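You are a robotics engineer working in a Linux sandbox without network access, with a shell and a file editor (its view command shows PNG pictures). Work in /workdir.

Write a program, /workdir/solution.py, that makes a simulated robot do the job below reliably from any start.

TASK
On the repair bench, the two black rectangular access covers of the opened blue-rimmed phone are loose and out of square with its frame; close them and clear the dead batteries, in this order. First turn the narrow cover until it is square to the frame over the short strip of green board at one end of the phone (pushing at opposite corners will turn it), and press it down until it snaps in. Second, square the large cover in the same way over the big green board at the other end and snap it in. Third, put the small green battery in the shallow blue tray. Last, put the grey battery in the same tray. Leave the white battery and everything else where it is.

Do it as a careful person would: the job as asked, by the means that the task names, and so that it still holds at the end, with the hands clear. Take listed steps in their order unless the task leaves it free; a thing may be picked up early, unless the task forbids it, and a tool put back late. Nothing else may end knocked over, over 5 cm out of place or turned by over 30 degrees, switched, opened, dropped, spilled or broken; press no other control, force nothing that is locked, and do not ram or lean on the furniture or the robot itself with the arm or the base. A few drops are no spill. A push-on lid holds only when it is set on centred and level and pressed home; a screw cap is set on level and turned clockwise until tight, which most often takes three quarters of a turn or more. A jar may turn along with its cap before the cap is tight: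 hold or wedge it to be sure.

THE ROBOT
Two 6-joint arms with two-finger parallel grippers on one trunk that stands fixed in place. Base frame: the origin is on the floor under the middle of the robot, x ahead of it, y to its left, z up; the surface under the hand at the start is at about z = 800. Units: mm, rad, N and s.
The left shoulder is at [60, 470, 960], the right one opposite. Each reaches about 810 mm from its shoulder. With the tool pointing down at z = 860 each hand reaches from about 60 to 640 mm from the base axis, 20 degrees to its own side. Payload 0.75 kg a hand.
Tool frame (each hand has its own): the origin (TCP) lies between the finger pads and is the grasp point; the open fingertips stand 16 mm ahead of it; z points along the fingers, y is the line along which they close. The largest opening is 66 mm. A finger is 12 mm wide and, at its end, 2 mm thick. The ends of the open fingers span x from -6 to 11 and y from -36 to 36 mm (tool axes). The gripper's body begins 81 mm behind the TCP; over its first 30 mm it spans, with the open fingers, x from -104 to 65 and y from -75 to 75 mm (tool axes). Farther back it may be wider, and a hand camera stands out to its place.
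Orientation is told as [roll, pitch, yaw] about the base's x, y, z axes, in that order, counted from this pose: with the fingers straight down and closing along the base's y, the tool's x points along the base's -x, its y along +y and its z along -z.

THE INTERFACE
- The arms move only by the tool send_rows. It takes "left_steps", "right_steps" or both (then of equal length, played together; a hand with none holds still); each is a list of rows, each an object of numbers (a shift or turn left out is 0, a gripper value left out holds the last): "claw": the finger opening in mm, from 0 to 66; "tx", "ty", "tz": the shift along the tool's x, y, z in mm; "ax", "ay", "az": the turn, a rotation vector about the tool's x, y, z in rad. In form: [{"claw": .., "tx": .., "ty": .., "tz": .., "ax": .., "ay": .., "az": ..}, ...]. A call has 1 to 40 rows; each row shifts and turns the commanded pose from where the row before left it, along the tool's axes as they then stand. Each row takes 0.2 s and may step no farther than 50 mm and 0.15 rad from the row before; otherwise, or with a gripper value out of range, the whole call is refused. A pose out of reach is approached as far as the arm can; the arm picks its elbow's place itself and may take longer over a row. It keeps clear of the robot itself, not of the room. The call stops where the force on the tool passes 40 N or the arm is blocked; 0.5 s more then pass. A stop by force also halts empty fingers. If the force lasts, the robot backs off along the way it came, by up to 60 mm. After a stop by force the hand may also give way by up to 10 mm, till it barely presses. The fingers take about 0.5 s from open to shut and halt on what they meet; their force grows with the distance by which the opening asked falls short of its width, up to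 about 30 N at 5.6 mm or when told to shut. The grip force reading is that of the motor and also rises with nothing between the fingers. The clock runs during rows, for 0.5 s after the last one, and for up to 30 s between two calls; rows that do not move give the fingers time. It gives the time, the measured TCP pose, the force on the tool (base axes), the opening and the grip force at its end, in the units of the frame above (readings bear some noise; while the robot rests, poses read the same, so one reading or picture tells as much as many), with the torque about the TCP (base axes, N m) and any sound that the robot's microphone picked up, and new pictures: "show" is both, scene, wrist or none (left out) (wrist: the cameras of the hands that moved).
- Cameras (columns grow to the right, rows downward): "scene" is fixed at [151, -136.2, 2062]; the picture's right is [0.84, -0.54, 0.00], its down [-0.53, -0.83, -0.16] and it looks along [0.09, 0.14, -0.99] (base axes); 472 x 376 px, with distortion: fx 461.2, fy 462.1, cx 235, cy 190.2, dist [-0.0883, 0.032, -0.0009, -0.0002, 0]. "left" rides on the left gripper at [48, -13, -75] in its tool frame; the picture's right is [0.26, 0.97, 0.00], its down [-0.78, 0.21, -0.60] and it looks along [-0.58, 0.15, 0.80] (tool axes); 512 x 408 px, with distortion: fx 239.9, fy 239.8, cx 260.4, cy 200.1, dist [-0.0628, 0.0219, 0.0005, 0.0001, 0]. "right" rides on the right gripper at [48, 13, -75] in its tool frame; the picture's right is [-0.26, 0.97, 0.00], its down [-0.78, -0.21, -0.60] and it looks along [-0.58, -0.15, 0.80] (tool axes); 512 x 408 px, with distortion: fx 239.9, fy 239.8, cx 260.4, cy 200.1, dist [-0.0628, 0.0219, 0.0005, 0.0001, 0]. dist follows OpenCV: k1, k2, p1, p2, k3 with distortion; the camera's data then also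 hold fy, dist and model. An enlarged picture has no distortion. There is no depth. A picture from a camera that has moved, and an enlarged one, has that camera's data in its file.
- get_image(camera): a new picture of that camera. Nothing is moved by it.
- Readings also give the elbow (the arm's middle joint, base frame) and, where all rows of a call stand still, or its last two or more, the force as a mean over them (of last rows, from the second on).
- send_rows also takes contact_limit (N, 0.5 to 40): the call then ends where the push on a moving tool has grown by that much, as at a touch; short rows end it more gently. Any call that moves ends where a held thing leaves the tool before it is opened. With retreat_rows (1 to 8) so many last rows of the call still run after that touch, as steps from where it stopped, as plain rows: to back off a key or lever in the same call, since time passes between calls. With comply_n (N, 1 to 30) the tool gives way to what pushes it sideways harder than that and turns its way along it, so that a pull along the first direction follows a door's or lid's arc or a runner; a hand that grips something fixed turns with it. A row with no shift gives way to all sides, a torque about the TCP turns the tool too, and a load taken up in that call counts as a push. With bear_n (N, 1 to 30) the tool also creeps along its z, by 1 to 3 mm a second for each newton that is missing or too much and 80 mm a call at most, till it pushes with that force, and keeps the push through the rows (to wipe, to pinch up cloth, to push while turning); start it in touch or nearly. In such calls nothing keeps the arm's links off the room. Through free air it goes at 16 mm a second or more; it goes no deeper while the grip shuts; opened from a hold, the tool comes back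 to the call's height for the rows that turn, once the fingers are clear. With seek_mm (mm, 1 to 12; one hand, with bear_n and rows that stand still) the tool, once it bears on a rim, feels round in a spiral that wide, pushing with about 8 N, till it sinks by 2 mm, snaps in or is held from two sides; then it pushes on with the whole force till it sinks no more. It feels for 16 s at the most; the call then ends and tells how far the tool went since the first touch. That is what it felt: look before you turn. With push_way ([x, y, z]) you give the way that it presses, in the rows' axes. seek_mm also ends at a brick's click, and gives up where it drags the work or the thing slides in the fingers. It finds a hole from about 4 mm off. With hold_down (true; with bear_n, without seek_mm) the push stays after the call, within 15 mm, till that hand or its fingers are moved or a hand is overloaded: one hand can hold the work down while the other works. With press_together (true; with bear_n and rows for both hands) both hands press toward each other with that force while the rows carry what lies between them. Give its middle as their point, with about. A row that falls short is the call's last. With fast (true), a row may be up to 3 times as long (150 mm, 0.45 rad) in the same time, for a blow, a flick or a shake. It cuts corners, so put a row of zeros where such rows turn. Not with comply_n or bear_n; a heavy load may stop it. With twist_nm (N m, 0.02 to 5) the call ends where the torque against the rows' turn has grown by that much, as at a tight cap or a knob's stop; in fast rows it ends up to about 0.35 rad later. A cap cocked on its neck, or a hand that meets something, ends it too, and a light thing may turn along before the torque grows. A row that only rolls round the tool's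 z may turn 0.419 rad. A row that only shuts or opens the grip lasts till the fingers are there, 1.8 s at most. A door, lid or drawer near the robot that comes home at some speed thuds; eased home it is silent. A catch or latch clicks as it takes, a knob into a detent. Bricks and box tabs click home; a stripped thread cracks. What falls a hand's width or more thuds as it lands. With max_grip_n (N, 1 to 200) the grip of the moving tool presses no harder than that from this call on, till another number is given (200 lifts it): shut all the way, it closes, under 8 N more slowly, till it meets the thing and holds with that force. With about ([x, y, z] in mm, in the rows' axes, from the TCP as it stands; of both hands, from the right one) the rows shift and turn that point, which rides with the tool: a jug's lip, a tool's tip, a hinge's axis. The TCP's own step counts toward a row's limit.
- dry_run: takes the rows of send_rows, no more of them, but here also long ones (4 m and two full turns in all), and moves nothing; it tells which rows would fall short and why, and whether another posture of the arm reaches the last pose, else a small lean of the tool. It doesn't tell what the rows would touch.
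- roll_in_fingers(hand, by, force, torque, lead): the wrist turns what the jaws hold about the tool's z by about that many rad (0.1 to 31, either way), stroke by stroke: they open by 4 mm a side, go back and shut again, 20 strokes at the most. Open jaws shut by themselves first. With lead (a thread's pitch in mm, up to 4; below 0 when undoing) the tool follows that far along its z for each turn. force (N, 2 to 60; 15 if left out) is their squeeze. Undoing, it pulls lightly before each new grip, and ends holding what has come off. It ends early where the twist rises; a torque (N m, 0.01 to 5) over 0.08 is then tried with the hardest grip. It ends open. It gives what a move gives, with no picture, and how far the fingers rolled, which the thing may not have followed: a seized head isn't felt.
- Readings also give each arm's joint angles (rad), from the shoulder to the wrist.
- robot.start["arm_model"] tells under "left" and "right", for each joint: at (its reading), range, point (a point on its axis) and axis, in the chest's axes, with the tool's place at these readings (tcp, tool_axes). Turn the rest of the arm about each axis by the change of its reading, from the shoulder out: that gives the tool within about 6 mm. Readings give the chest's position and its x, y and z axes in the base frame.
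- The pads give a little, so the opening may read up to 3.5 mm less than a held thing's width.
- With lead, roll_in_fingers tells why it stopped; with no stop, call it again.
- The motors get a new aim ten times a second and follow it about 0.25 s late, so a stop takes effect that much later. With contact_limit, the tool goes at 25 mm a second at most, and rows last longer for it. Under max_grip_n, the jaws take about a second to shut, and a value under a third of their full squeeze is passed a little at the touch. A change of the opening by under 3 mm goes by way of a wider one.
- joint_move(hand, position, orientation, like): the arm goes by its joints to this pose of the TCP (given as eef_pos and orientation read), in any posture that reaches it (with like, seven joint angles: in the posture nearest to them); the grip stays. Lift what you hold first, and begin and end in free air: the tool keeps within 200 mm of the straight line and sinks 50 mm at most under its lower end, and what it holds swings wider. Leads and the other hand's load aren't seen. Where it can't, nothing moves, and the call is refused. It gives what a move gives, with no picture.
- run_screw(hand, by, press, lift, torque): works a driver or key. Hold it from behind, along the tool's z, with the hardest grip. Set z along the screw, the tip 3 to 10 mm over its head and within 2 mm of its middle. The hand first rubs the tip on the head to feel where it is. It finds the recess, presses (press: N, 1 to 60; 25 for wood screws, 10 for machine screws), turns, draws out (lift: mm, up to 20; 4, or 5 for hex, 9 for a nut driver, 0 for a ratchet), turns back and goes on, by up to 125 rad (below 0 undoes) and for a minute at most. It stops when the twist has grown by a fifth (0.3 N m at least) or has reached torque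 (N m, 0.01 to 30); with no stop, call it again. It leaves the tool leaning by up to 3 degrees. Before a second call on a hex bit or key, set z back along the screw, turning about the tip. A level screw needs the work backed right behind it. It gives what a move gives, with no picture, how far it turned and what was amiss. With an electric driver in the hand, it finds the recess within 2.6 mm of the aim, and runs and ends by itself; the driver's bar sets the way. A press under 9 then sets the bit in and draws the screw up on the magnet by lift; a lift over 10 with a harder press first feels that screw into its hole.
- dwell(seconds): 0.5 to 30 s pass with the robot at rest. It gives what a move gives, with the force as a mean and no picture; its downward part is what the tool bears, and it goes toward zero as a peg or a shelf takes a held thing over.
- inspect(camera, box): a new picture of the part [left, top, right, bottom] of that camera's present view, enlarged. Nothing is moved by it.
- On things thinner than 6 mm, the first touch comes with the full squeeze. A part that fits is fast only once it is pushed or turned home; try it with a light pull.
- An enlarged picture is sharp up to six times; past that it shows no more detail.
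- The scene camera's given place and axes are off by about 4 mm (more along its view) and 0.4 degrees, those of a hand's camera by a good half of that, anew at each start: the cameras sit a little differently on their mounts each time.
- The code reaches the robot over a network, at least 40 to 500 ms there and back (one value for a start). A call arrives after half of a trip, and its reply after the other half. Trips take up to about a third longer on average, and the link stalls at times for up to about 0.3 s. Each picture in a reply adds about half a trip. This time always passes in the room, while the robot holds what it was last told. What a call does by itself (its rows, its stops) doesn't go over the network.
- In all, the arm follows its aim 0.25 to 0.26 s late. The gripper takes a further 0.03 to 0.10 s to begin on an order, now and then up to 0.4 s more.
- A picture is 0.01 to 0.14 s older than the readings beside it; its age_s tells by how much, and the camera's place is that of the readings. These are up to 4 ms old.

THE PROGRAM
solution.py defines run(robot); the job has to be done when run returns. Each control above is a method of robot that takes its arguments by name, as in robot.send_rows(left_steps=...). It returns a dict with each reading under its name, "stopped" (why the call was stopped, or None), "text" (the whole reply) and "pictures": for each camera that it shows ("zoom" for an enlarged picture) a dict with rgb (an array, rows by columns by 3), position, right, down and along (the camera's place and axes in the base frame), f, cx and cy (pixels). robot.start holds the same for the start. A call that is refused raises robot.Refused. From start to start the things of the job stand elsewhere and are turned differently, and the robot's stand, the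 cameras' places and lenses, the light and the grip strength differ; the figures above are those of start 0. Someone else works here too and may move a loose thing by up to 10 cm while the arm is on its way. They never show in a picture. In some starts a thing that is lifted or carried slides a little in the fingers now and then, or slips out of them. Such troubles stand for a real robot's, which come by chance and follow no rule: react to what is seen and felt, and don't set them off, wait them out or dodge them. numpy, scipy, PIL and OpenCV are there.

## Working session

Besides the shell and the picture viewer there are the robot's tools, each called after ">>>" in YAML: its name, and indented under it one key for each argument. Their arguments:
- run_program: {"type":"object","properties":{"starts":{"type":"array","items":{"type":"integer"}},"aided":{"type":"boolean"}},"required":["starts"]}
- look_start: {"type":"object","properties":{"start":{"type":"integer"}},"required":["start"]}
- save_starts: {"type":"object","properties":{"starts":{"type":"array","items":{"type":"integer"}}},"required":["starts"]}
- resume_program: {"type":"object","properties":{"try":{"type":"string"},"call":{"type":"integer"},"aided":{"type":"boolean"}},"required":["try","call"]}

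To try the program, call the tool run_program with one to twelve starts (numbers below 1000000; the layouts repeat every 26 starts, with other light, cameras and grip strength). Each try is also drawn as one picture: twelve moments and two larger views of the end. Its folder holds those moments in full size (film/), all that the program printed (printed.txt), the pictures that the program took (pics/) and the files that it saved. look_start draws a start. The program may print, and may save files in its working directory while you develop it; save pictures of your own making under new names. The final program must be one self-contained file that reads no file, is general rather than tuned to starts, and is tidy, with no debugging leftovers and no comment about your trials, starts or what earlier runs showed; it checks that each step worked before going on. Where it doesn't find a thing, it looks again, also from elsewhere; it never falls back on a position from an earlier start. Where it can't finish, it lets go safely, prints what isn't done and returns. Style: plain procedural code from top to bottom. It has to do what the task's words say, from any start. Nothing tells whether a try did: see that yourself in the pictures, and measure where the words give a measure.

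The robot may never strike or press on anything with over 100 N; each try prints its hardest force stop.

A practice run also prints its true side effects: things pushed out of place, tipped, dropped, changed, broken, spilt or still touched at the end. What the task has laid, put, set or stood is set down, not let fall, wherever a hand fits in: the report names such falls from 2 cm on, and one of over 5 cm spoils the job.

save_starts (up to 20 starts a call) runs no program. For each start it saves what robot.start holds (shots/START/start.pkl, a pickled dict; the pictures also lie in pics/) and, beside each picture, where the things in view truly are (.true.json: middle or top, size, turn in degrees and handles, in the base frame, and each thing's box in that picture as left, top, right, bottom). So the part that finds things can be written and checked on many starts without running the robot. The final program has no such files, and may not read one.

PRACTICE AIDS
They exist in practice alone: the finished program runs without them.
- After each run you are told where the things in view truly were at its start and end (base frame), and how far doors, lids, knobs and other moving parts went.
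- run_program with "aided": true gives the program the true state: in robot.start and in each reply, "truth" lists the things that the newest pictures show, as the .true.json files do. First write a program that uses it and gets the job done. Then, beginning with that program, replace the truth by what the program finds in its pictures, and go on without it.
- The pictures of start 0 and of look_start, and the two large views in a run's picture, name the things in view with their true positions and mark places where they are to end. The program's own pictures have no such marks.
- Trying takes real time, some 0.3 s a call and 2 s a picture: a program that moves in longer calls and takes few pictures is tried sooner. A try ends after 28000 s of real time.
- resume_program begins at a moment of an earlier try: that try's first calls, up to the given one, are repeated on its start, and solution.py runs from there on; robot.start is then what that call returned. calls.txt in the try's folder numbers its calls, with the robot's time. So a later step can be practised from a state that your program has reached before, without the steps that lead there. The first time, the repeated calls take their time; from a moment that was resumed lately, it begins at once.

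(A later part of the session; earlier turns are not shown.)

```bash
cd /workdir && cat src/60_handle.py src/70_job.py
```

```text
# ---------------------------------------------------------------- handling things

LEANS = np.arange(-4, 6) * 0.12  # of the fingers: leaning brings the wrist nearer to the shoulder
CARRY_HEIGHT = 22.0  # of a carried thing over the bench: just clear of the tray's rim
HOVER = 6.2  # of the fingertips over a place while they line up with it: this keeps them off the phone's rim


def gap(thing, pose, other):
    """How far apart the thing's corners are at these two poses, seen from above."""
    return np.linalg.norm((corners(thing, pose) - corners(thing, other))[:, :2], axis=1).max()


def settled(pose):
    """A measured pose without a tilt that is too small to be real."""
    return levelled(pose) if tilt_of(pose) < 0.06 else pose


def grip_width(thing):
    return np.abs(about_z(thing["grip"])[:, 1]) @ thing["size"]


def in_the_way(things, thing):
    """The neighbour of a thing that an open finger would come down on, if there is one."""
    out = grip_width(thing) / 2 + 4
    fingers = apply(thing["pose"] @ frame([0, 0, 0], about_z(thing["grip"])), [(x, y, 0) for x in (-6, 6) for y in (-out, out)])
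    for other in things.values():
        if other is not thing and "seat" not in other and other["pose"] is not None and not is_over(thing, other):
            if np.all(np.abs(apply(inverse(other["pose"]), fingers)) < other["size"] * [0.5, 0.5, 1] + [5, 5, -1], axis=1).any():
                return other
    return None


def easiest_carry(arms, things, thing, spots):
    """The best arm, grasp (in the thing's frame) and spot (in its base's), and the arm's stretch at both ends."""
    base, plans = things[thing["base"]], []
    for arm, yaw, lean, spot in itertools.product(arms, (0, np.pi), LEANS, spots):
        grasp = pointing_down([0, 0, 0.5 + 7.5 * abs(np.sin(lean))], thing["grip"] + yaw, lean)
        ends = [levelled(thing["pose"]) @ grasp, base["pose"] @ spot @ grasp]
        postures = [posture(arm, within_reach(arm, end)) for end in ends]
        if all(angles is not None for angles in postures):
            stretches = np.array([stretch(arm, reading_for(arm, end)) for end in ends])
            cost = 6 * abs(lean) + 0.4 * (lean < 0) + 0.3 * abs(postures[0][5] - postures[1][5]) + max(0, stretches.max() - 555) / 10
            # The camera looks a little sideways, and has to see past a held cover to the phone's end.
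            cost += 1.5 * ("seat" in thing and (spot @ grasp)[1, 1] * spot[1, 3] * arm["shoulder"][1] > 0)
            plans.append((cost + 50 * (stretches.max() > WORK_REACH), arm, grasp, spot, stretches))
    if not plans:
        raise RuntimeError(f"no way to take the {thing['name']}")
    return min(plans, key=lambda plan: plan[0])[1:]


def slide(arms, things, thing, shift):
    """Slide a thing over the bench with the fingertips resting on it."""
    arm = hover(arms, thing["pose"], LOOK_HEIGHT)
    must_see(arm, things, thing)
    place = apply(thing["pose"], thing["floor"])
    distance, outward = bearing(arm, place)
    tips = pointing_down(place, outward, -0.4 if distance + max(0, shift @ about_z(outward)[:, 0]) > 555 else 0.0)
    move(arm, raised(tips, 20), speed=80, claw=22)
    move(arm, raised(tips, -4), speed=25)
    move(arm, raised(frame(shift) @ tips, -4), speed=25)
    withdraw(arm)
    for other in things.values():
        if other["pose"] is not None and other["base"] == thing["name"] and is_over(other, thing):
            other["pose"] = frame(shift) @ other["pose"]
    thing["pose"] = frame(shift) @ thing["pose"]
    must_see(arm, things, thing)
    thing["slid"] = thing["slid"] + (apply(thing["pose"], thing["floor"]) - place) * [1, 1, 0]


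def prepare(arms, things, thing, spots):
    """Find a thing and the way to carry it, first sliding it clear of a neighbour and drawing nearer what is out of reach."""
    base = things[thing["base"]]
    for _ in range(4):
        neighbour = in_the_way(things, thing)
        arm, grasp, spot, stretches = easiest_carry(arms, things, thing, spots)
        if neighbour:
            away = (thing["pose"] - neighbour["pose"])[:3, 3] * [1, 1, 0]
            slide(arms, things, thing, 25 * away / np.linalg.norm(away))
        elif stretches.max() > WORK_REACH:
            far = thing if stretches[0] > stretches[1] and not is_over(thing, base) else base
            inward = -about_z(bearing(arm, far["pose"][:3, 3])[1])[:, 0]
            slide(arms, things, far, inward * min(45.0, stretches.max() - WORK_REACH + 16))
        else:
            clear_way(arms, arm)
            return arm, grasp, spot
        look_over(arms, things, thing)
    raise RuntimeError(f"cannot get at the {thing['name']}")


def check_still(thing, planned):
    if gap(thing, thing["pose"], planned) > 30:
        raise RuntimeError(f"the {thing['name']} has moved")


def come_over(arm, things, thing, grasp):
    """Bring the open fingers close over a thing, looking on the way; returns the fingertips' pose on it."""
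    withdraw(arm)
    for height, speed in ((45, 160), (14, 50)):
        planned = thing["pose"]
        move(arm, raised(settled(planned) @ grasp, height), speed=speed, claw=WIDE)
        must_see(arm, things, thing)
        check_still(thing, planned)
    return settled(thing["pose"]) @ grasp


def check_hold(arm, thing, width):
    if abs(arm["width"] + 1 - width) > 4.5:
        raise RuntimeError(f"the {thing['name']} is not in the fingers")


def pick_up(arm, things, thing, grasp):
    """Grip a thing by its edges and lift it; the fingers go down beside a battery till they touch what it lies on."""
    tips, width, snaps = come_over(arm, things, thing, grasp), grip_width(thing), arm["snaps"]
    deeper = 0.0 if "seat" in thing else 1.5
    set_fingers(arm, width + 8)
    miss = arrive(arm, raised(tips, -deeper), 1.2, 0.7 + 1.5 * deeper, tries=5)
    if np.hypot(*miss[:2]) > 2.5 or abs(miss[2]) > 2 + 1.5 * deeper:
        raise RuntimeError(f"the fingers did not come down around the {thing['name']}")
    thing["hand"], thing["in hand"] = arm["side"], inverse(grasp)
    set_fingers(arm, width - 10)
    check_hold(arm, thing, width)
    if arm["snaps"] > snaps:
        raise RuntimeError(f"the {thing['name']} snapped in as it was gripped")
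    thing["in hand"] = frame([0, 0, true_pose(arm)[2, 3] - tips[2, 3]]) @ inverse(grasp)
    rise_to(arm, max(BENCH + CARRY_HEIGHT, tips[2, 3] + 10), speed=25)
    check_hold(arm, thing, width)


def release(arm, thing):
    thing["pose"], thing["hand"] = true_pose(arm) @ thing["in hand"], None
    set_fingers(arm, arm["width"] + 6)
    withdraw(arm)


def line_up(arm, things, thing, spot, tolerance):
    """Carry the held thing to just over a spot on its base, until it is seen to be there."""
    base, width, places = things[thing["base"]], arm["width"] + 1, []
    for attempt in range(8):
        target = np.mean(places[-3:] or [base["pose"]], axis=0) @ spot
        tips = raised(target, HOVER - 0.5) @ inverse(thing["in hand"])
        tips[2, 3] = max(tips[2, 3], target[2, 3] + HOVER + 5 * abs(tips[2, 0]))
        near = attempt > 0 and gap(thing, thing["pose"], target) < 8
        if near:
            arrive(arm, tips, 0.75 * tolerance, 1.6 * tolerance)
        else:
            over = raised(tips, BENCH + CARRY_HEIGHT - target[2, 3] - HOVER)
            rise_to(arm, over[2, 3], speed=40)
            move(arm, over, speed=80)
        check_hold(arm, thing, width)
        must_see(arm, things, thing)
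        places = places + [base["pose"]] if near else []
        if near and gap(base, places[0], places[-1]) > 7:
            raise RuntimeError(f"the {base['name']} has moved under the {thing['name']}")
        slack, height = tolerance * (1 + attempt / 16), true_pose(arm)[2, 3] - tips[2, 3]
        if near and gap(thing, thing["pose"], base["pose"] @ spot) < slack and -2 * slack < height < 3 * slack:
            return


def let_go(arms, things):
    """Set down whatever is still held, right where it is, and lift the hands."""
    for arm in arms:
        for thing in things.values():
            if thing["hand"] == arm["side"]:
                now = true_pose(arm)
                if arm["width"] > grip_width(thing) - 8 and now[2, 3] > BENCH + 9:
                    move(arm, at_height(now, BENCH + 7), speed=25)
                release(arm, thing)
                thing["pose"] = at_height(levelled(thing["pose"]), BENCH + 3)
        withdraw(arm)
        if arm["stopped"]:
            recover_command(arm)


# ---------------------------------------------------------------- the job

PRESSES = (6, 12, 20)  # forces on a cover (N)


def seat_gap(things, cover):
    return gap(cover, cover["pose"], things["phone"]["pose"] @ cover["seat"])


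def snapped(arms):
    return sum(arm["snaps"] for arm in arms) > 0


def closed(arms, things, cover):
    """Whether a cover was heard to snap into its seat or, as a snap can go unheard, lies exactly there after two hard presses."""
    if snapped(arms):
        return seat_gap(things, cover) < 4
    return cover["presses"] > 1 and seat_gap(things, cover) < 1.2


def in_frame(things, cover):
    """Whether a cover lies near its seat and inside the phone's walls."""
    box = corners(cover, inverse(things["phone"]["pose"]) @ cover["pose"], 0.7)
    return seat_gap(things, cover) < 12 and np.all(np.abs(box[:, :2]) < things["phone"]["size"][:2] / 2 - 1.6)


def lay_in(arm, things, cover, grasp):
    """Lift a cover, turn it square to the frame and let it down into its seat."""
    over_rim = BENCH + things["phone"]["size"][2] + 0.5 - cover["pose"][2, 3]
    cover["presses"] = 0
    pick_up(arm, things, cover, raised(grasp, max(0.0, over_rim) if over_rim < 2 or seat_gap(things, cover) < 8 else 0.0))
    line_up(arm, things, cover, cover["seat"], 0.6)
    release(arm, cover)
    cover["pose"] = at_height(cover["pose"], BENCH + cover["bed"])


def push_home(arm, things, cover, grasp):
    """Set the shut fingers down behind a cover and open them: that pushes it square against the frame's end."""
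    seat, way = things["phone"]["pose"] @ cover["seat"], np.sign(cover["seat"][1, 3])
    behind = np.min(way * corners(cover, inverse(seat) @ cover["pose"])[:, 1]) - 7
    tips = seat @ frame([0, way * behind, 1.1]) @ grasp
    move(arm, raised(tips, 12), claw=0)
    arrive(arm, tips, 1.5, 0.7)
    reach = -cover["size"][1] / 2 - way * (inverse(seat) @ true_pose(arm))[1, 3]
    set_fingers(arm, 2 * (reach - 2.7))
    withdraw(arm)


def press_in(arms, arm, cover, grasp):
    """Press on the middle of a cover, harder each time, until it snaps."""
    set_fingers(arm, 5)
    for force in PRESSES:
        cover["presses"] += force == PRESSES[-1]
        press(arm, raised(settled(cover["pose"]) @ grasp, cover["size"][2]), force)
        if snapped(arms):
            break
    withdraw(arm)


def close_cover(arms, things, cover):
    """Lay a cover square into its seat and press it until it snaps."""
    look_over(arms, things, cover)
    if not snapped(arms) and not closed(arms, things, cover):
        arm, grasp, _ = prepare(arms, things, cover, [cover["seat"]])
        if cover["presses"] > 1 or not in_frame(things, cover):
            lay_in(arm, things, cover, grasp)
        come_over(arm, things, cover, grasp)
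        if not in_frame(things, cover):
            raise RuntimeError(f"the {cover['name']} does not lie in the frame")
        if cover["presses"] or seat_gap(things, cover) > 1.6:
            push_home(arm, things, cover, grasp)
            come_over(arm, things, cover, grasp)
        press_in(arms, arm, cover, grasp)
        must_see(arm, things, cover)
    if not closed(arms, things, cover):
        raise RuntimeError(f"the {cover['name']} has not snapped in")


def slide_back(arms, things, thing):
    """Return a thing that was drawn nearer to where it lay."""
    for _ in range(2):
        if np.linalg.norm(thing["slid"]) > 32:
            slide(arms, things, thing, -thing["slid"])


def in_tray(things, battery):
    """Whether a battery lies inside the tray and does not lean on its rim."""
    box = corners(battery, inverse(things["tray"]["pose"]) @ battery["pose"])
    highest = 12.0 if tilt_of(battery["pose"]) < 0.05 else 10.5
    return np.all(np.abs(box[:, :2]) < things["tray"]["size"][:2] / 2) and box[::2, 2].max() < highest


def tray_spots(things, battery):
    """The places for a battery at the ends of the tray: those beside the other battery, or else those on it."""
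    spots = [frame([0, side * y, battery["bed"]], about_z(quarters * np.pi / 2)) for side in (-1, 1) for y, quarters in battery["slots"]]
    other = things["grey" if battery is things["green"] else "green"]
    if other["pose"] is None or not is_over(other, things["tray"]):
        return spots
    taken = corners(other, inverse(things["tray"]["pose"]) @ other["pose"])[:, 1]
    spans = [corners(battery, spot)[:, 1] for spot in spots]
    room = [max(taken.min() - span.max(), span.min() - taken.max()) for span in spans]
    if max(room) > 2:
        return [spot for spot, free in zip(spots, room) if free > 2]
    return [raised(spot, other["size"][2]) for spot, free in zip(spots, room) if free > max(room) - 6]


def put_in_tray(arms, things, battery):
    """Look at the battery and the tray, carry it just over the rim and set it down on the tray's floor."""
    look_over(arms, things, battery)
    if not in_tray(things, battery):
        arm, grasp, spot = prepare(arms, things, battery, tray_spots(things, battery))
        planned = things["tray"]["pose"]
        look_over([arm], things, things["tray"])
        check_still(things["tray"], planned)
        pick_up(arm, things, battery, grasp)
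        line_up(arm, things, battery, spot, 1.5)
        lowest = min(true_pose(arm)[2, 3], battery["pose"][2, 3])
        move(arm, raised(true_pose(arm), BENCH + spot[2, 3] + 1 - lowest), speed=15)
        release(arm, battery)
        must_see(arm, things, battery)
        if not in_tray(things, battery):
            raise RuntimeError(f"the {battery['name']} does not lie in the tray")


def clear_hands(arms, things, _):
    clear_way(arms, None)


def attempt(arms, things, step, key, times):
    """Do a step, starting it afresh after each setback. False if it could not be done."""
    for arm in arms:
        arm["snaps"] = 0
    for _ in range(times):
        try:
            let_go(arms, things)
            step(arms, things, things.get(key))
            return True
        except (RuntimeError, arms[0]["robot"].Refused) as trouble:
            print(f"Setback: {trouble}.")
    return False


def run(robot):
    arms, things = [make_arm(robot, side) for side in ("right", "left")], make_things()
    for arm in arms:
        measure_tips(arm, robot.start["pictures"][arm["side"]])
    steps = [(close_cover, "narrow"), (close_cover, "large"), (put_in_tray, "green"), (put_in_tray, "grey")]
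    while steps and attempt(arms, things, *steps[0], times=8):
        steps.pop(0)
    for key in ("phone", "tray"):
        attempt(arms, things, slide_back, key, times=2)
    attempt(arms, things, clear_hands, None, times=3)
    print("Not done: " + ", ".join(things[key]["name"] for _, key in steps) if steps else "All done.")
```

```bash
cd /workdir && cat src/30_camera.py src/35_edges.py src/40_things.py src/45_fit.py src/50_look.py
```

```text
# ---------------------------------------------------------------- pictures


def camera_pose(picture):
    axes = np.array([picture["right"], picture["down"], picture["along"]], float).T
    return frame(picture["position"], turn(turn_of(axes)))


def project(picture, points):
    """Pixels of points given in the camera's own frame."""
    ray = points[..., :2] / np.maximum(points[..., 2:], 1.0)
    x, y = ray[..., 0], ray[..., 1]
    if picture.get("dist") is not None:
        k1, k2, p1, p2, k3 = picture["dist"]
        r = np.minimum(x * x + y * y, 3.0)
        gain = 1 + r * (k1 + r * (k2 + r * k3))
        x, y = (x * gain + 2 * p1 * x * y + p2 * (r + 2 * x * x),
                y * gain + 2 * p2 * x * y + p1 * (r + 2 * y * y))
    return np.stack([picture["f"] * x + picture["cx"], picture.get("fy", picture["f"]) * y + picture["cy"]], -1)


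def sample(image, pixels):
    """The image's values at a two-dimensional array of pixels."""
    pixels = np.clip(pixels, -1e4, 1e4).astype(np.float32)
    return cv2.remap(image, pixels[..., 0], pixels[..., 1], cv2.INTER_LINEAR, borderMode=cv2.BORDER_REPLICATE)


def plain_view(picture):
    """A view is a picture with its camera's pose, the point about which that may be turned, and a mask."""
    return {"picture": picture, "pose": camera_pose(picture), "pivot": MIDDLE[:3, 3],
            "hidden": np.zeros(picture["rgb"].shape[:2], np.uint8)}


def hiding(view, bodies):
    """The view with all masked that lies behind these sets of points."""
    mask = np.zeros_like(view["hidden"])
    for points in bodies:
        pixels = np.clip(project(view["picture"], apply(inverse(view["pose"]), points)), -3000, 3000)
        cv2.fillConvexPoly(mask, cv2.convexHull(np.round(pixels).astype(np.int32)), 255)
    return dict(view, hidden=view["hidden"] | cv2.dilate(mask, np.ones((5, 5), np.uint8)))


def in_view(view, points):
    """Which of a two-dimensional array of points (camera frame) can be seen."""
    pixels = project(view["picture"], points)
    inside = np.all((pixels > 3) & (pixels < np.array(view["hidden"].shape[::-1]) - 4), axis=-1)
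    return inside & (points[..., 2] > 20) & (sample(view["hidden"], pixels) == 0)


# ---------------------------------------------------------------- edge models
# A model is a table of edge points: x, y, z, the edge's direction (3 columns; the brighter side is on
# its right in a picture), the height of the wall under it and the radius to which that is rounded off.


def outline(x, y, z, length, width, radius, wall=0.0, bulge=0.0, bright=False, pitch=1.5):
    """Edge points of a rounded rectangle; `bright` if it is lighter than what is around it."""
    rows = []
    halves = np.array([length, width]) / 2
    for k in range(4):
        normal, along = about_z(k * np.pi / 2)[:2, 0], about_z(k * np.pi / 2)[:2, 1]
        out, span = halves[k % 2], halves[1 - k % 2] - radius
        count = int(2 * span / pitch)
        for s in ((np.arange(count) + 0.5) / max(count, 1) * 2 - 1) * span:
            rows.append(np.r_[normal * out + along * s, normal])
        count = int(radius * np.pi / 2 / pitch + 0.5)
        for a in (np.arange(count) + 0.5) / max(count, 1) * np.pi / 2:
            ray = normal * np.cos(a) + along * np.sin(a)
            rows.append(np.r_[normal * (out - radius) + along * span + ray * radius, ray])
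    rows = np.array(rows)
    ones = np.ones((len(rows), 1))
    way = rows[:, [3, 2]] * ([1, -1] if bright else [-1, 1])
    return np.hstack([rows[:, :2] + [x, y], z * ones, way, 0 * ones, wall * ones, bulge * ones])


def stroke(corners, pitch=1.5):
    """Edge points along a line through `corners`."""
    rows = []
    for start, end in zip(corners[:-1], corners[1:]):
        way = np.subtract(end, start)
        length = np.linalg.norm(way)
        for s in np.arange(pitch, length - pitch / 2, pitch):
            rows.append(np.r_[start + way * s / length, way / length, 0.0, 0.0])
    return np.array(rows)


def shades(picture, thing):
    """Two grey pictures: one that shows a thing's outline with the shadows taken out, and one for the marks on it."""
    red, green, blue = cv2.split(cv2.GaussianBlur(picture["rgb"].astype(np.float32), (0, 0), 0.7))
    if thing["name"] == "phone":
        return 20 + (70 + 0.3 * red) * np.clip(0.9 - 1.3 * np.log((blue + 8) / (red + 8)), 0, 1), red
    bluish = np.clip(np.log((blue + 8) / (np.maximum(red, green) + 8)) / 0.35 - 0.2, 0, 1)
    if thing["name"] == "tray":
        return 40 + (65 + 0.3 * green) * (1 - bluish), red
    return blue + (220 - blue) * bluish if thing["base"] == "tray" else red, red


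def edge_points(picture, seen, model):
    """Points (camera frame), pixels and pixel normals of a model whose pose in the camera is `seen`."""
    outward = model[:, [4, 3, 5]] * [1, -1, 0]
    sight = model[:, :3] - inverse(seen)[:3, 3]
    slant = np.arctan2(np.sum(sight * outward, axis=1), -sight[:, 2])
    points = model[:, :3] + outward * (model[:, 7] * (np.cos(slant) - 1))[:, None]
    points[:, 2] += model[:, 7] * np.sin(slant) - model[:, 6] * (slant < 0)
    points = apply(seen, points)
    pixels = project(picture, points)
    way = project(picture, points + 0.1 * model[:, 3:6] @ seen[:3, :3].T) - pixels
    return points, pixels, way[:, ::-1] * [-1, 1] / np.maximum(np.linalg.norm(way, axis=1, keepdims=True), 1e-9)


def edge_offsets(image, pixels, normals, reach):
    """For each pixel, how far along its normal the nearest clear edge lies, and how clear it is (0 to 1)."""
    steps = np.arange(-np.ceil(reach) - 1.5, np.ceil(reach) + 1.6, 0.5)
    line = pixels[:, None] + steps[None, :, None] * normals[:, None]
    side = normals[:, None, ::-1] * [1, -1]
    profile = sum(sample(image, line + s * side) for s in (-1.2, 0.0, 1.2)) / 3
    slope = profile[:, 4:] - profile[:, :-4]
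    steps = steps[2:-2]
    contrast = slope / (profile[:, 4:] + profile[:, :-4] + 40)
    peak = (slope[:, 1:-1] >= slope[:, :-2]) & (slope[:, 1:-1] > slope[:, 2:])
    score = peak * np.clip(contrast[:, 1:-1], 0, 0.25) * np.exp(-0.5 * (steps[1:-1] / reach) ** 2)
    row, best = np.arange(len(pixels)), score.argmax(axis=1) + 1
    before, top, after = (slope[row, best + k] for k in (-1, 0, 1))
    offset = steps[best] + 0.25 * np.clip((after - before) / np.maximum(2 * top - before - after, 1e-6), -1, 1)
    return offset, np.clip((contrast[row, best] - 0.025) / 0.06, 0, 1) * (score[row, best - 1] > 0)


# ---------------------------------------------------------------- the things of the job (mm)

BENCH = 800.0
MIDDLE = frame([400.0, 40.0, BENCH])  # of the part of the bench that the hands reach

# One finger, with y counted outward from its face: its outline as the camera sees it, and two hulls.
FINGER_EDGES = [[(-18.3, 3.7, -36.8), (-4.75, 0, 0), (4.75, 0, 0)], [(4.75, 2.77, 0), (11.0, 17.0, -31.8)]]
FINGER_HULLS = [
    [(-5, 0, 0), (5, 0, 0), (5, 3, 0), (-30, 5, -66), (16, 0, -56), (16, 28, -56), (-30, 40, -66)],
    [(16, 0, -56), (16, 28, -56), (24, 0, -62), (24, 34, -62), (24, 0, -80), (24, 60, -80), (-30, 5, -75), (-30, 60, -75)],
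]

# Colours, as the logarithms of green over red and of blue over red.
GREY, GREEN, BLUE, YELLOW, ORANGE = (0, -0.08), (0.22, 0), (0.35, 0.74), (-0.16, -0.65), (-0.32, -0.55)


def eye(x, y, z, radius=1.7):
    return outline(x, y, z, 2 * radius, 2 * radius, radius, bright=True, pitch=min(1.5, 0.75 * radius))


def plate(x, y, z, length, width):
    return outline(x, y, z, length, width, 0, bright=True)


def patch(x, y, z, length, width, colour):
    xs, ys = np.meshgrid(np.linspace(-0.5, 0.5, 7) * length + x, np.linspace(-0.5, 0.5, 7) * width + y)
    return np.stack([xs, ys, np.full_like(xs, z)], -1), colour


def make_thing(name, size, edges, patches=(), **more):
    """A thing's frame has its origin in the middle of its underside."""
    return {"name": name, "size": np.array(size), "model": np.vstack(edges), "patches": patches, "grip": 0.0,
            "floor": [0, 0, size[2]], "base": None, "pose": None, "hand": None, "slid": np.zeros(3), **more}


def make_battery(name, width, length, colour, **more):
    edges = [outline(0, 0, 4.4, width, length, 1.5, wall=4.0), plate(0.197 * width, -0.308 * length, 4.6, 0.4 * width, 0.158 * length)]
    patches = [patch(0, 0, 4.6, 0.8 * width, 0.6 * length, colour), patch(0, 0.445 * length, 4.6, 0.8 * width, 2, YELLOW)]
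    return make_thing(name, (width, length, 4.6), edges, patches, base="tray", bed=3.7, **more)


def make_things():
    rim = outline(0, 0, 4.6, 74, 157, 9, wall=1.4, bulge=2.4, pitch=2.0)
    buttons = (rim[:, 0] > 36) & ((np.abs(rim[:, 1] - 6) < 5.5) | (np.abs(rim[:, 1] - 32.5) < 12))
    rim[buttons, 0] += 0.4
    phone = make_thing(
        "phone", (74, 157, 7),
        [rim, stroke([(29.35, -52, 5.65), (29.35, 17, 5.65)], 3.0),
         eye(-7.4, -23.95, 2.7, 1.1), eye(13.3, -29.0, 2.7, 0.95), eye(-24.75, 6.05, 2.7, 0.95), eye(-2.45, -37.6, 2.7, 0.95)],
        [patch(0, -5, 2.7, 40, 60, GREY), patch(31.5, -18, 5.6, 2, 56, ORANGE)], floor=[0, -5, 2.7])
    narrow = make_thing(
        "narrow cover", (69, 20.6, 3.7),
        [plate(3.0, 2.97, 4.0, 31.5, 6.55), plate(-21.0, 6.5, 4.05, 8.65, 3.15), plate(12.3, -5.4, 3.9, 8.05, 1.8),
         eye(-28.0, -3, 3.8), eye(28.0, -3, 3.8)],
        base="phone", bed=3.6, seat=frame([0, -66.0, 3.6]), presses=0)
    large = make_thing(
        "large cover", (69, 58, 3.7),
        [plate(17.0, 7.85, 3.8, 15.55, 29.55), plate(-19.5, -7.15, 3.6, 13.3, 20.35), plate(16.9, -14.15, 3.8, 8.65, 3.1),
         eye(-0.05, -1.05, 3.95, 4.6), eye(-0.05, -11.15, 3.95, 4.6), eye(-28.9, 20.95, 3.4), eye(28.9, -25.3, 3.4)],
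        base="phone", bed=3.6, seat=frame([0, 47.2, 3.6]), presses=0)
    green = make_battery("green battery", 44, 60, GREEN, slots=[(38.5, 1), (38.5, -1)])
    grey = make_battery("grey battery", 61, 73, GREY, slots=[(23.5, 0), (23.5, 2), (22, 1), (22, -1)], grip=np.pi / 2)
    tray = make_thing(
        "tray", (115, 135, 13), [outline(0, 0, 12.5, 115, 135, 7, wall=10, bulge=0.5, pitch=2.5)],
        [(outline(0, 0, 8, 103, 123, 7)[None, :, :3], BLUE)], floor=[0, 0, 3.7])
    return {"phone": phone, "narrow": narrow, "large": large, "green": green, "grey": grey, "tray": tray}


def corners(thing, pose, inset=0.0):
    """The corners of a thing's box at this pose."""
    size = thing["size"] - [2 * inset, 2 * inset, 0]
    return apply(pose, np.array([(x, y, z) for x in (-0.5, 0.5) for y in (-0.5, 0.5) for z in (0, 1)]) * size)


def both_fingers(points, width):
    points = np.array(points, float) + [0, width / 2, 0]
    return points * [1, -1, 1], points[::-1]


# ---------------------------------------------------------------- finding things in a view

# Doubts: how far a pose may be off, as three shifts (mm) and three turns (degrees) in base axes.
FIXED = [0.001] * 6
LEVEL = [10, 10, 0.01, 0.01, 0.01, 6]
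LOOSE = [5, 5, 4, 6, 6, 6]
HAND_CAMERA = np.array([0.01, 0.01, 5, 3, 3, 0.01])
SCENE_CAMERA = [0.01, 0.01, 5, 0.2, 0.2, 0.01]
# Sweeps: how far off an edge is looked for, round by round (pixels).
NARROW_SWEEP = (3.5, 3, 2.5, 2, 1.5, 1.5)
SWEEP = (7, 5, 4, 3, 2, 2, 1.5)
WIDE_SWEEP = (12, 9) + SWEEP
GLARE = 0.25  # how far bright areas may spread over their edges (pixels)
HALF_TURN = frame([0, 0, 0], about_z(np.pi))


def nudged(pose, change, pivot):
    """`pose` turned about `pivot` and shifted, both in base axes."""
    spin = turn(change[3:])
    return frame(spin @ (pose[:3, 3] - pivot) + pivot + change[:3], spin @ pose[:3, :3])


def colour_error(view, thing, seen):
    """How far the colours of a thing's patches are from the right ones; a hidden patch counts as middling."""
    errors = []
    for points, colour in thing["patches"]:
        points = apply(seen, points)
        rgb = np.log(sample(view["picture"]["rgb"], project(view["picture"], points))[in_view(view, points)] + 5.0)
        shades = np.outer(np.linspace(0.8, 2, 7), colour)
        errors.append(np.linalg.norm(np.median(rgb[:, 1:] - rgb[:, :1], axis=0) - shades, axis=1).min() if len(rgb) > 12 else 0.25)
    return max(errors, default=0.0)


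def fit(view, thing, guess, doubt, camera_doubt, reaches):
    """Adjust a thing's pose, and the camera's, until its model lies on edges at most `reaches` pixels away.

    Tells the share of the model that is "shown", and the share of that which the picture bears out ("match").
    """
    picture = view["picture"]
    images, walled = shades(picture, thing), thing["model"][:, 6] > 0
    doubts = np.r_[camera_doubt[:3], np.radians(camera_doubt[3:]), doubt[:3], np.radians(doubt[3:]), GLARE]
    camera, pose, change = view["pose"], guess, np.zeros(13)
    for reach in reaches:
        points, pixels, normals = edge_points(picture, inverse(camera) @ pose, thing["model"])
        visible = in_view(view, points[None])[0]
        offset, clear = np.where(walled, *(edge_offsets(image, pixels + change[12] * normals, normals, reach) for image in images))
        pull = np.stack([np.sum((project(picture, points + axis / 100) - pixels) * normals, 1) * 100 for axis in camera[:3, :3]], 1)
        points = apply(camera, points)
        slope = np.column_stack([-pull, np.cross(pull, points - view["pivot"]),
                                 pull, np.cross(points - guess[:3, 3], pull), np.ones(len(pull))])
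        step = np.zeros(13)
        for scale in (reach, reach / 2, reach / 3, reach / 3):
            robust = slope.T * clear * visible / reach ** 2 / (1 + ((offset - slope @ step) / scale) ** 2) ** 2
            step = np.linalg.solve(robust @ slope + np.diag(doubts ** -2), robust @ offset - change / doubts ** 2)
        change += step
        camera, pose = nudged(view["pose"], change[:6], view["pivot"]), nudged(guess, change[6:12], guess[:3, 3])
    match = np.sum(visible & (clear > 0.3) & (np.abs(offset) < 0.7 * reach)) / max(visible.sum(), 12)
    return {"camera": camera, "pose": pose, "shown": visible.mean(), "match": match,
            "colour": colour_error(view, thing, inverse(camera) @ pose)}


def merit(result):
    return result["match"] + 0.5 * result["shown"] - 0.5 * max(0.0, result["colour"] - 0.25)


def search(view, thing, guess, radius, degrees, cell, count=1):
    """The likeliest poses of a thing in the plane of `guess`, at most this far from it, best first."""
    picture, model = view["picture"], thing["model"]
    model = model[::max(1, len(model) // 90)]
    inner, edge = int(radius / cell), int(np.hypot(model[:, 0], model[:, 1]).max() / cell) + 2
    ticks = np.arange(-inner - edge, inner + edge + 1) * cell
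    grid = np.stack(np.broadcast_arrays(ticks[None, :], ticks[:, None], np.median(model[:, 2])), -1)
    points = apply(inverse(view["pose"]) @ guess, grid)
    plan = cv2.GaussianBlur(np.log(sample(shades(picture, thing)[0], project(picture, points)) + 20), (0, 0), 0.6)
    along_y, along_x = np.gradient(plan)
    strength, known = np.hypot(along_x, along_y), in_view(view, points)
    maps = []
    for angle in np.arange(24) * np.pi / 12:
        agree = (along_x * np.cos(angle) + along_y * np.sin(angle)) / (strength + 1e-6)
        score = np.clip(agree * 5 - 4, 0, 1) * np.clip(strength / 0.07, 0, 1)
        score = cv2.GaussianBlur(cv2.dilate(score.astype(np.float32), np.ones((2, 2), np.uint8)), (0, 0), 0.8)
        maps.append(np.where(known, score, 0.3).astype(np.float32))
    side, steps = 2 * inner + 1, int(np.radians(degrees) * edge / 1.5)
    yaws = np.arange(-steps, steps + 1) * 1.5 / edge
    scores = np.zeros((len(yaws), side, side), np.float32)
    for total, yaw in zip(scores, yaws):
        cells = np.ceil(model[:, :2] @ about_z(yaw)[:2, :2].T / cell).astype(int) + edge
        ways = np.round((np.arctan2(-model[:, 3], model[:, 4]) + yaw) * 12 / np.pi).astype(int) % 24
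        for (column, row), way in zip(cells, ways):
            total += maps[way][row:row + side, column:column + side]
    best, best_yaw, poses = scores.max(axis=0), scores.argmax(axis=0), []
    while len(poses) < count and best.max() > 0:
        row, column = np.unravel_index(best.argmax(), best.shape)
        poses.append(guess @ frame([(column - inner) * cell, (row - inner) * cell, 0], about_z(yaws[best_yaw[row, column]])))
        cv2.circle(best, (int(column), int(row)), 8, -1, -1)
    return poses


def credible(result):
    """The less of a thing is shown, the better that part has to match."""
    return result["match"] > max(0.62, 0.92 - 0.6 * result["shown"]) and result["shown"] > 0.14 and result["colour"] < 0.55


def best_fit(view, thing, guesses, doubt, camera_doubt, reaches):
    results = [fit(view, thing, guess, doubt, camera_doubt, reaches) for guess in guesses]
    return max(filter(credible, results), key=merit, default=None)


def sure(result, match):
    return result is not None and result["match"] > match


def telling(result):
    """Whether a fit is good and full enough to tell the camera's height and tilt by itself."""
    return sure(result, 0.88) and result["shown"] > 0.4


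def better(near, far, margin=0.1):
    """A fit near the expected place gives way only to a clearly better one elsewhere."""
    return far if far and (not near or merit(far) > merit(near) + margin) else near


def both_ways(guesses):
    return guesses + [guess @ HALF_TURN for guess in guesses]


def find_anywhere(view, thing, middle, radius, camera_doubt, reaches):
    """The best fit of a thing that lies on the bench within `radius` of `middle`, or None."""
    guesses = search(view, thing, at_height(levelled(middle), BENCH), radius, 90, 2.0, 5)
    return best_fit(view, thing, both_ways(guesses), LEVEL, camera_doubt, reaches)


def find_level(view, thing, camera_doubt):
    """The fit of a thing on the bench, near its last place or farther off; it also corrects the camera's pose."""
    last = at_height(levelled(thing["pose"]), BENCH)
    found = best_fit(view, thing, [last], LEVEL, camera_doubt, WIDE_SWEEP)
    if not sure(found, 0.93):
        found = better(found, best_fit(view, thing, [last], LEVEL, camera_doubt, NARROW_SWEEP), 0.03)
        found = better(found, best_fit(view, thing, search(view, thing, last, 22, 12, 1.5, 3), LEVEL, camera_doubt, SWEEP), 0.03)
    for up in (-5, 5):
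        if not telling(found):
            other = dict(view, pose=raised(view["pose"], up), pivot=view["pivot"] + [0, 0, up])
            free = best_fit(other, thing, search(other, thing, last, 22, 12, 1.5, 2), LEVEL, HAND_CAMERA, SWEEP)
            found = better(found, free if telling(free) or not found and sure(free, 0.75) else None, 0.03)
    if not sure(found, 0.8):
        far = find_anywhere(view, thing, last, 130, camera_doubt, WIDE_SWEEP)
        found = better(found, far if sure(far, 0.8) and far["shown"] > 0.55 else None)
    return found


def lying_flat(thing, pose, base):
    """The pose of a thing if it lay flat at that place: inside its base, on the base's rim or on the bench."""
    within, half = inverse(base["pose"]) @ pose, base["size"][:2] / 2
    if np.all(np.abs(corners(thing, within, 2)[:, :2]) < half - 1):
        return at_height(levelled(pose), BENCH + thing["bed"])
    return at_height(levelled(pose), BENCH + base["size"][2] * np.all(np.abs(within[:2, 3]) < half))


def find_loose(view, thing, base):
    """The fit of a thing that is held, or that lies in or on its base in any way."""
    found = None
    if thing["pose"] is not None:
        guesses = [guess for up in (0, -3.5, 3.5) for guess in search(view, thing, raised(thing["pose"], up), 8, 10, 0.8)]
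        found = best_fit(view, thing, guesses, LOOSE, FIXED, NARROW_SWEEP)
    if not thing["hand"] and not sure(found, 0.8):
        guesses = [guess for up in (2, 7) for guess in search(view, thing, raised(base["pose"], up), 120, 180, 1.3, 3)]
        found = better(found, best_fit(view, thing, both_ways(guesses), LOOSE, FIXED, SWEEP))
    if not found:
        return None
    # Height and tilt are hard to see: unless the picture clearly differs, they are taken as expected.
    expected = thing["pose"] if thing["hand"] else lying_flat(thing, found["pose"], base)
    off = inverse(expected) @ found["pose"]
    if abs(off[2, 3] - 0.5) < 3 and tilt_of(off) < 0.08:
        return best_fit(view, thing, [expected @ at_height(levelled(off), 0)], LEVEL, FIXED, NARROW_SWEEP) or found
    return found


# ---------------------------------------------------------------- looking

LOOK_HEIGHT = 60.0  # of the fingertips over the bench


def measure_tips(arm, picture):
    """Find the open fingertips in a hand camera's picture: this fixes where they are for that camera."""
    edges = [stroke(finger, 1.0) for edge in FINGER_EDGES for finger in both_fingers(edge, arm["width"])]
    fingers, view = make_thing("fingers", (0, 0, 0), edges), plain_view(picture)
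    guesses = [arm["read"] @ TIP @ frame(shift) for shift in np.vstack([np.zeros(3), 3 * np.eye(3), -3 * np.eye(3)])]
    best = best_fit(view, fingers, guesses, [4, 4, 4, 0.1, 0.1, 0.1], FIXED, WIDE_SWEEP)
    if best:
        arm["tip"] = inverse(arm["read"]) @ best["pose"]


def hand_picture(arm):
    return arm["robot"].get_image(camera=arm["side"])["pictures"][arm["side"]]


def hand_view(arm):
    tips, view = true_pose(arm), plain_view(hand_picture(arm))
    view.update(pose=tips @ inverse(arm["read"] @ arm["tip"]) @ view["pose"], pivot=tips[:3, 3])
    return hiding(view, [apply(tips, finger) for hull in FINGER_HULLS for finger in both_fingers(hull, arm["width"])])


def scene_view(robot):
    """An enlarged picture of the bench within the hands' reach."""
    camera = robot.start["pictures"]["scene"]
    area = apply(MIDDLE, [(x, y, 0) for x in (-230, 230) for y in (-340, 360)])
    pixels = project(camera, apply(inverse(camera_pose(camera)), area))
    box = np.r_[np.maximum(pixels.min(axis=0), 0), np.minimum(pixels.max(axis=0), camera["rgb"].shape[1::-1])]
    return plain_view(robot.inspect(camera="scene", box=[int(value) for value in box])["pictures"]["zoom"])


def is_over(thing, base, margin=0.0):
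    return np.all(np.abs(apply(inverse(base["pose"]), thing["pose"][:3, 3])[:2]) < base["size"][:2] / 2 + margin)


def rides_on(thing, base):
    """Whether a thing has to be looked for together with its base: unless it lies flat on the bench, it has."""
    if thing["hand"] or thing["pose"] is None:
        return True
    return is_over(thing, base, 45.0 if thing["pose"][2, 3] > BENCH + 1 else 0.0)


def see(arm, things, thing):
    """Measure a thing from where the hand is, with the phone or tray that it is on or over. False if it isn't seen.

    What lies on the bench gives the camera's true height and tilt, and so the arm's error,
    which changes only as the arm's posture does.
    """
    view = hand_view(arm)
    base = things[thing["base"]] if thing["base"] and rides_on(thing, things[thing["base"]]) else thing
    riders = [other for other in things.values() if other["base"] == base["name"] and rides_on(other, base)]
    if thing["hand"]:
        thing["pose"] = true_pose(arm) @ thing["in hand"]
    known = [rider for rider in riders if rider["pose"] is not None]
    doubt = HAND_CAMERA * min(1.0, 0.1 + 0.5 * np.abs(arm["angles"] - arm["seen at"])[:5].max())
    found = find_level(hiding(view, [corners(rider, rider["pose"], 0.0 if rider["hand"] else 1.5) for rider in known]), base, doubt)
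    if not found:
        return False
    if telling(found):
        arm["seen at"] = arm["angles"]
    tips = found["camera"] @ inverse(view["pose"]) @ true_pose(arm)
    note_error(arm, tips)
    for rider in known:
        rider["pose"] = tips @ rider["in hand"] if rider["hand"] else found["pose"] @ inverse(base["pose"]) @ rider["pose"]
    base["pose"], view["pose"] = found["pose"], found["camera"]
    for rider in riders:
        if rider is thing or rider["pose"] is None:
            found = find_loose(view, rider, base)
            if found:
                rider["pose"] = found["pose"]
            elif rider is thing:
                return False
    if thing["hand"]:
        thing["in hand"] = inverse(tips) @ thing["pose"]
    return True


def must_see(arm, things, thing):
    if not see(arm, things, thing):
        raise RuntimeError(f"lost sight of the {thing['name']}")


def withdraw(arm, height=LOOK_HEIGHT):
    """Lift the hand to this height over the bench, at first straight up, and only then open it."""
    now = true_pose(arm)
    if now[2, 3] < BENCH + 25:
        move(arm, raised(now, 18))
    if now[2, 3] < BENCH + height - 15:
        move(arm, within_reach(arm, at_height(now, BENCH + height)), speed=120, claw=WIDE)


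def park(arm):
    """Take the hand out of the way and out of the fixed camera's view of the bench."""
    place = np.array([340.0, np.copysign(420.0, arm["shoulder"][1]), BENCH + 220])
    if np.linalg.norm(true_pose(arm)[:3, 3] - place) > 40:
        withdraw(arm)
        move(arm, pointing_down(place, 0.0), speed=200, claw=WIDE)


def clear_way(arms, arm):
    for other in arms:
        if other is not arm:
            park(other)


def survey(arms, things, arm=None):
    """Look over the whole bench with the fixed camera, or with this arm's."""
    clear_way(arms, arm)
    if arm:
        withdraw(arm)
        move(arm, pointing_down([380.0, np.copysign(110.0, arm["shoulder"][1]), BENCH + 230], 0.0), speed=200, claw=WIDE)
    view = hand_view(arm) if arm else scene_view(arms[0]["robot"])
    for key in ("phone", "tray", "green", "grey"):
        found = find_anywhere(view, things[key], MIDDLE, 380, HAND_CAMERA if arm else SCENE_CAMERA, SWEEP if arm else NARROW_SWEEP)
        if found and (not arm or sure(found, 0.75) and found["colour"] < 0.3):
            things[key]["pose"] = found["pose"]
    things["narrow"]["pose"] = things["large"]["pose"] = None


def hover(arms, pose, height):
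    """Bring the nearer hand over this pose, square to it; returns its arm."""
    arm = min(arms, key=lambda arm: bearing(arm, pose[:3, 3])[0])
    clear_way(arms, arm)
    outward = bearing(arm, pose[:3, 3])[1]
    yaw = outward + wrap(2 * (yaw_of(pose) - outward)) / 2
    withdraw(arm)
    move(arm, within_reach(arm, pointing_down(np.r_[pose[:2, 3], BENCH + height], yaw)), speed=160, claw=WIDE)
    return arm


def look_over(arms, things, thing):
    """Find a thing from above; if it isn't where it was, or its base is unknown, search with each camera in turn."""
    base = things.get(thing["base"], thing)
    for round_, looker in enumerate([None, None, *arms]):
        if round_ > 0:
            survey(arms, things, looker)
        if base["pose"] is not None:
            for height in (LOOK_HEIGHT, 2.2 * LOOK_HEIGHT):
                if see(hover(arms, (base if thing["pose"] is None else thing)["pose"], height), things, thing):
                    return
    raise RuntimeError(f"cannot find the {(base if base['pose'] is None else thing)['name']}")
```

```bash
cd /workdir && cat dev/h.py dev/mk dev/lg dev/sum dev/t7.py dev/rs.py; ls runs | tail -20; ls dev
```

```text
# ---- dev harness
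import pickle,time
np.set_printoptions(suppress=True,linewidth=200,precision=2)
KEY={'phone':'blue opened phone','narrow':'speaker cover','large':'board cover','green':'old green battery','grey':'worn grey battery','tray':'shallow blue tray'}
LOG=open('log.txt','w'); REC=[]; SEEN=[]; G={}
def note(*a): print(*a,file=LOG,flush=True)
def sh(p): return None if p is None else np.r_[p[:3,3],np.degrees(Rotation.from_matrix(p[:3,:3]).as_euler('xyz'))].round(1)
def sht(p): return sh(p@frame([0,0,0],DOWN))
class Spy:
    def __init__(s,r): s.r=r; s.start=r.start; s.Refused=r.Refused; s.last=r.start; s.n=0; s.t=0
    def __getattr__(s,n):
        def f(**k):
            rep=getattr(s.r,n)(**k); s.last=rep; s.n+=1; s.t=rep.get('time_s',s.t)
            REC.append((n,k,{a:b for a,b in rep.items() if a!='pictures'}))
            if rep.get('stopped'): note('   STOP',s.n,rep['stopped'])
            if rep.get('heard'): note('   HEARD',s.n,rep['heard'])
            return rep
        return f
def spy_on(name,after=None,before=None):
    old=globals()[name]
    def new(*a,**k):
        if before: before(*a,**k)
        try: r=old(*a,**k)
        except RuntimeError as e:
            if name in ('close_cover','put_in_tray'): note('!! SETBACK',G['robot'].n,e)
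            raise
        if after: after(r,*a,**k)
        return r
    new.__name__=name; globals()[name]=new
def res(r): return '-' if not r else '%.2f/%.2f/%.2f'%(r['match'],r['shown'],r['colour'])
Q=[]
spy_on('find_level',lambda r,v,t,*a:Q.append(t['name'][:5]+' '+res(r)))
spy_on('find_loose',lambda r,v,t,b:Q.append(t['name'][:5]+' '+res(r)))
spy_on('find_anywhere',lambda r,v,t,*a:Q.append('(any '+t['name'][:5]+' '+res(r)+')'))
def _before_see(arm,things,thing):
    G['pre']=pickle.dumps(({k:v for k,v in arm.items() if k!='robot'},{k:{a:b for a,b in t.items() if a in('pose','hand','in hand')} for k,t in things.items()},thing['name']))
def _see(r,arm,things,thing):
    SEEN.append((G['robot'].n,G['pre']))
    b=things[thing['base']] if thing['base'] else None
    rel=sh(thing['pose'])
    if b and thing['pose'] is not None and rides_on(thing,b): rel='rel %s base %s'%(sh(inverse(b['pose']@thing.get('seat',np.eye(4)))@thing['pose']),sh(b['pose'])[[0,1,5]])
    note(' ',G['robot'].n,arm['side'][0],'H' if thing['hand'] else '', 'z%.1f'%true_pose(arm)[2,3],' '.join(Q),rel,'err',np.r_[(true_pose(arm)-arm['read']@arm['tip'])[2,3],np.degrees(turn_of(arm['spin']))[:2]].round(1),'' if r else 'NOT SEEN'); Q.clear()
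spy_on('see',_see,_before_see)
spy_on('survey',lambda r,arms,things,arm=None:(note('survey',G['robot'].n,' '.join(Q),[sh(t['pose'])[[0,1,5]] for t in things.values() if t['pose'] is not None]),Q.clear()))
spy_on('easiest_carry',lambda r,*a:note('plan',r[0]['side'],sht(r[1])[3:],sh(r[2])[[1,5]],r[3].round()))
spy_on('measure_tips',lambda r,arm,p:note('tips',arm['side'],sh(arm['tip'])[:3]))
for _n in ('close_cover','put_in_tray'): spy_on(_n,None,lambda arms,things,t:note('==',t['name'],G['robot'].n,'t',G['robot'].t))
spy_on('slide',None,lambda arms,things,t,s:note('slide',t['name'],s))
spy_on('push_home',None,lambda *a:note('   push home',G['robot'].n))
spy_on('recover_command',None,lambda *a:note('   recover',G['robot'].n))
spy_on('press',None,lambda arm,g,f:note('   press',f,G['robot'].n))
spy_on('check_hold',None,lambda arm,t,w:abs(arm['width']+1-w)>1.5 and note('   width',arm['width'],w))
def _arr(r,arm,goal,*a,**k): note('   arrive x%d'%(G['robot'].n-G['n0']),'b',arm['bias'].round(1),(true_pose(arm)[:3,3]-goal[:3,3]).round(1),'z%.1f'%goal[2,3])
spy_on('arrive',_arr,lambda *a,**k:G.update(n0=G['robot'].n))
_run=run
def run(robot):
    G['robot']=Spy(robot); t=time.process_time()
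    try: _run(G['robot'])
    finally:
        note('moves',np.mean(MV or [[0]],0).round(1),np.std(MV or [[0]],0).round(1)); note('END calls',G['robot'].n,'t',G['robot'].t,'cpu',round(time.process_time()-t)); pickle.dump(REC,open('rec.pkl','wb')); pickle.dump(SEEN,open('seen.pkl','wb'))
MV=[]
def _mv(r,arm,*goals,**k):
    d=true_pose(arm)[:3,3]-goals[-1][:3,3]; MV.append(d)
    if np.abs(d).max()>5: note('   move off',G['robot'].n,d.round(1),'z%.0f'%goals[-1][2,3])
spy_on('move',_mv)
#!/bin/bash
cd /workdir; cat src/*.py dev/h.py $1 > solution.py; python3 -m py_compile solution.py
#!/bin/bash
# usage: lg start [from_call to_call] -> newest log of that start
cat $(ls -d /workdir/runs/*_start$1 | tail -1)/log.txt | sed 's/  */ /g; s/\. / /g; s/\.\]/]/g; s/\[ /[/g; s/array//g; s/\.,/,/g; s/ -0 / 0 /g; s/ -0 / 0 /g; s/ 0 0 0 / 0 /; s/\/1\.00\//\/1\//g; s/stopped in row/row/; s/; the commanded.*//' | awk -v a=${2:-0} -v b=${3:-9999} '$1 ~ /^[0-9]+$/ {n=$1} n>=a && n<=b' | cut -c1-${W:-140} | sed ${E:-'s/.err.\[.*//'} | grep -v '^ STOP'
#!/bin/bash
# summary of the newest runs of these starts
for s in "$@"; do echo "--- $s"; W=170 E='s/x/x/' dev/lg $s | grep -E "^moves|^END|SETBACK|move off|NOT SEEN|push home|slide|FOOL|survey|width|press (12|20)|pop" ; W=170 dev/lg $s | grep arrive | awk '{printf "%s ",substr($2,2)} END {print ""}'; done
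from rp import *
def rd(rep,side): return frame(rep[side+'_eef_pos'],Rotation.from_euler('xyz',rep[side+'_orientation']).as_matrix()@DOWN)
X=[]
for d in sorted(glob.glob('runs/0[23]*')):
    if int(d[5:8])<28 or not os.path.exists(d+'/seen.pkl'): continue
    rec=pickle.load(open(d+'/rec.pkl','rb')); c=None; seq=[]
    def flush():
        if len(seq)>=17:
            o=np.array([s[0] for s in seq]); rows=np.array([s[1] for s in seq]); k=np.polyfit(np.arange(len(o)),o,1)[0]
            V=rows[:,:,3:]*1000; X.append((k,rows))
            print(d[14:],len(o),'drift',k[:3].round(2),k[3:].round(2),'last',V[:,4:].mean((0,1)).round(1),'fwd',V[:,3].mean(0).round(0),'back',V[:,:2].mean((0,1)).round(0),'net',V.sum(1).mean(0).round(2))
        seq.clear()
    for i,(n,k,rep) in enumerate(rec,1):
        if n!='send_rows': continue
        side='left' if 'left_steps' in k else 'right'; rows=np.array([[w[a] for a in('tx','ty','tz','ax','ay','az')] for w in k[side+'_steps']]); r=rd(rep,side)
        if len(rows)!=9 or rep['stopped'] or np.abs(rows[2]).max()>0.2: flush(); c=None; continue
        if c is None: c=r; continue
        for w in rows: c=c@frame(w[:3],turn(w[3:]))
        seq.append((np.r_[turn_of(r[:3,:3].T@c[:3,:3])*1000,r[:3,:3].T@(c-r)[:3,3]],rows))
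    flush()
pickle.dump(X,open('dev/DR.pkl','wb'))
# usage: rs.py RUN CALL body.py : build a solution that goes on from the look at CALL of RUN
import sys,pickle,glob,subprocess
d='/workdir/runs/'+sys.argv[1]; n=int(sys.argv[2])
b=[b for k,b in pickle.load(open(d+'/seen.pkl','rb')) if k==n][0]
code='''
def resumed(robot):
    G['robot']=Spy(robot)
    arm,th,name=pickle.loads(%r); arm['robot']=G['robot']; T=make_things()
    for k in th: T[k].update(th[k])
    return arm,T
'''%b+open(sys.argv[3]).read()
open('/workdir/dev/_rs.py','w').write(code)
subprocess.run(['dev/mk','dev/_rs.py'])
036_start386
037_start386
038_start391
038_start392
038_start394
038_start400
038_start401
038_start402
039_start403
039_start404
039_start405
039_start406
039_start407
039_start408
039_start409
039_start410
039_start411
039_start412
039_start413
039_start414
AE.pkl
BA.pkl
COV.pkl
D.pkl
DR.pkl
LAG.pkl
PV.pkl
REG_a.pkl
REG_b.pkl
S0.pkl
V.pkl
_rs.py
a1.py
a2.py
b1.py
ba.py
ba2.py
d1.py
drop.py
e1.py
e2.py
e3.py
e4.py
e5.py
e6.py
e7.py
ed.py
f1.py
f2.py
f3.py
f4.py
fl.py
g.pkl
h.py
k1.py
k2.py
k3.py
lag.py
lag2.py
lag3.py
lag4.py
lag5.py
last
left0.png
lg
lib0.py
list.py
m.png
m2.png
mk
mont.py
mos2.7.pkl
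mos5.65.pkl
mv.py
mvt.py
none.py
o1.py
o2.py
o3.py
p1.py
p2.py
p3.py
p4.py
p5.py
p6.py
p7.py
p8.py
pr.py
r1.py
reg.py
reg2.py
right0.png
rp.py
rs.py
scene0.png
seq.py
smoke.py
sum
sv.py
t1.py
t2.py
t3.py
t4.py
t5.py
t6.py
t7.py
t8.py
tl.py
tr.py
u.py
v1.py
v2.py
v3.py
v4.py
w1.py
w10.py
w11.py
w12.py
w2.py
w3.py
w4.py
w5.py
w6.py
w7.py
w8.py
w9.py
x.py
x1.py
x2.py
x3.py
x4.py
x5.py
x6.py
x7.py
```

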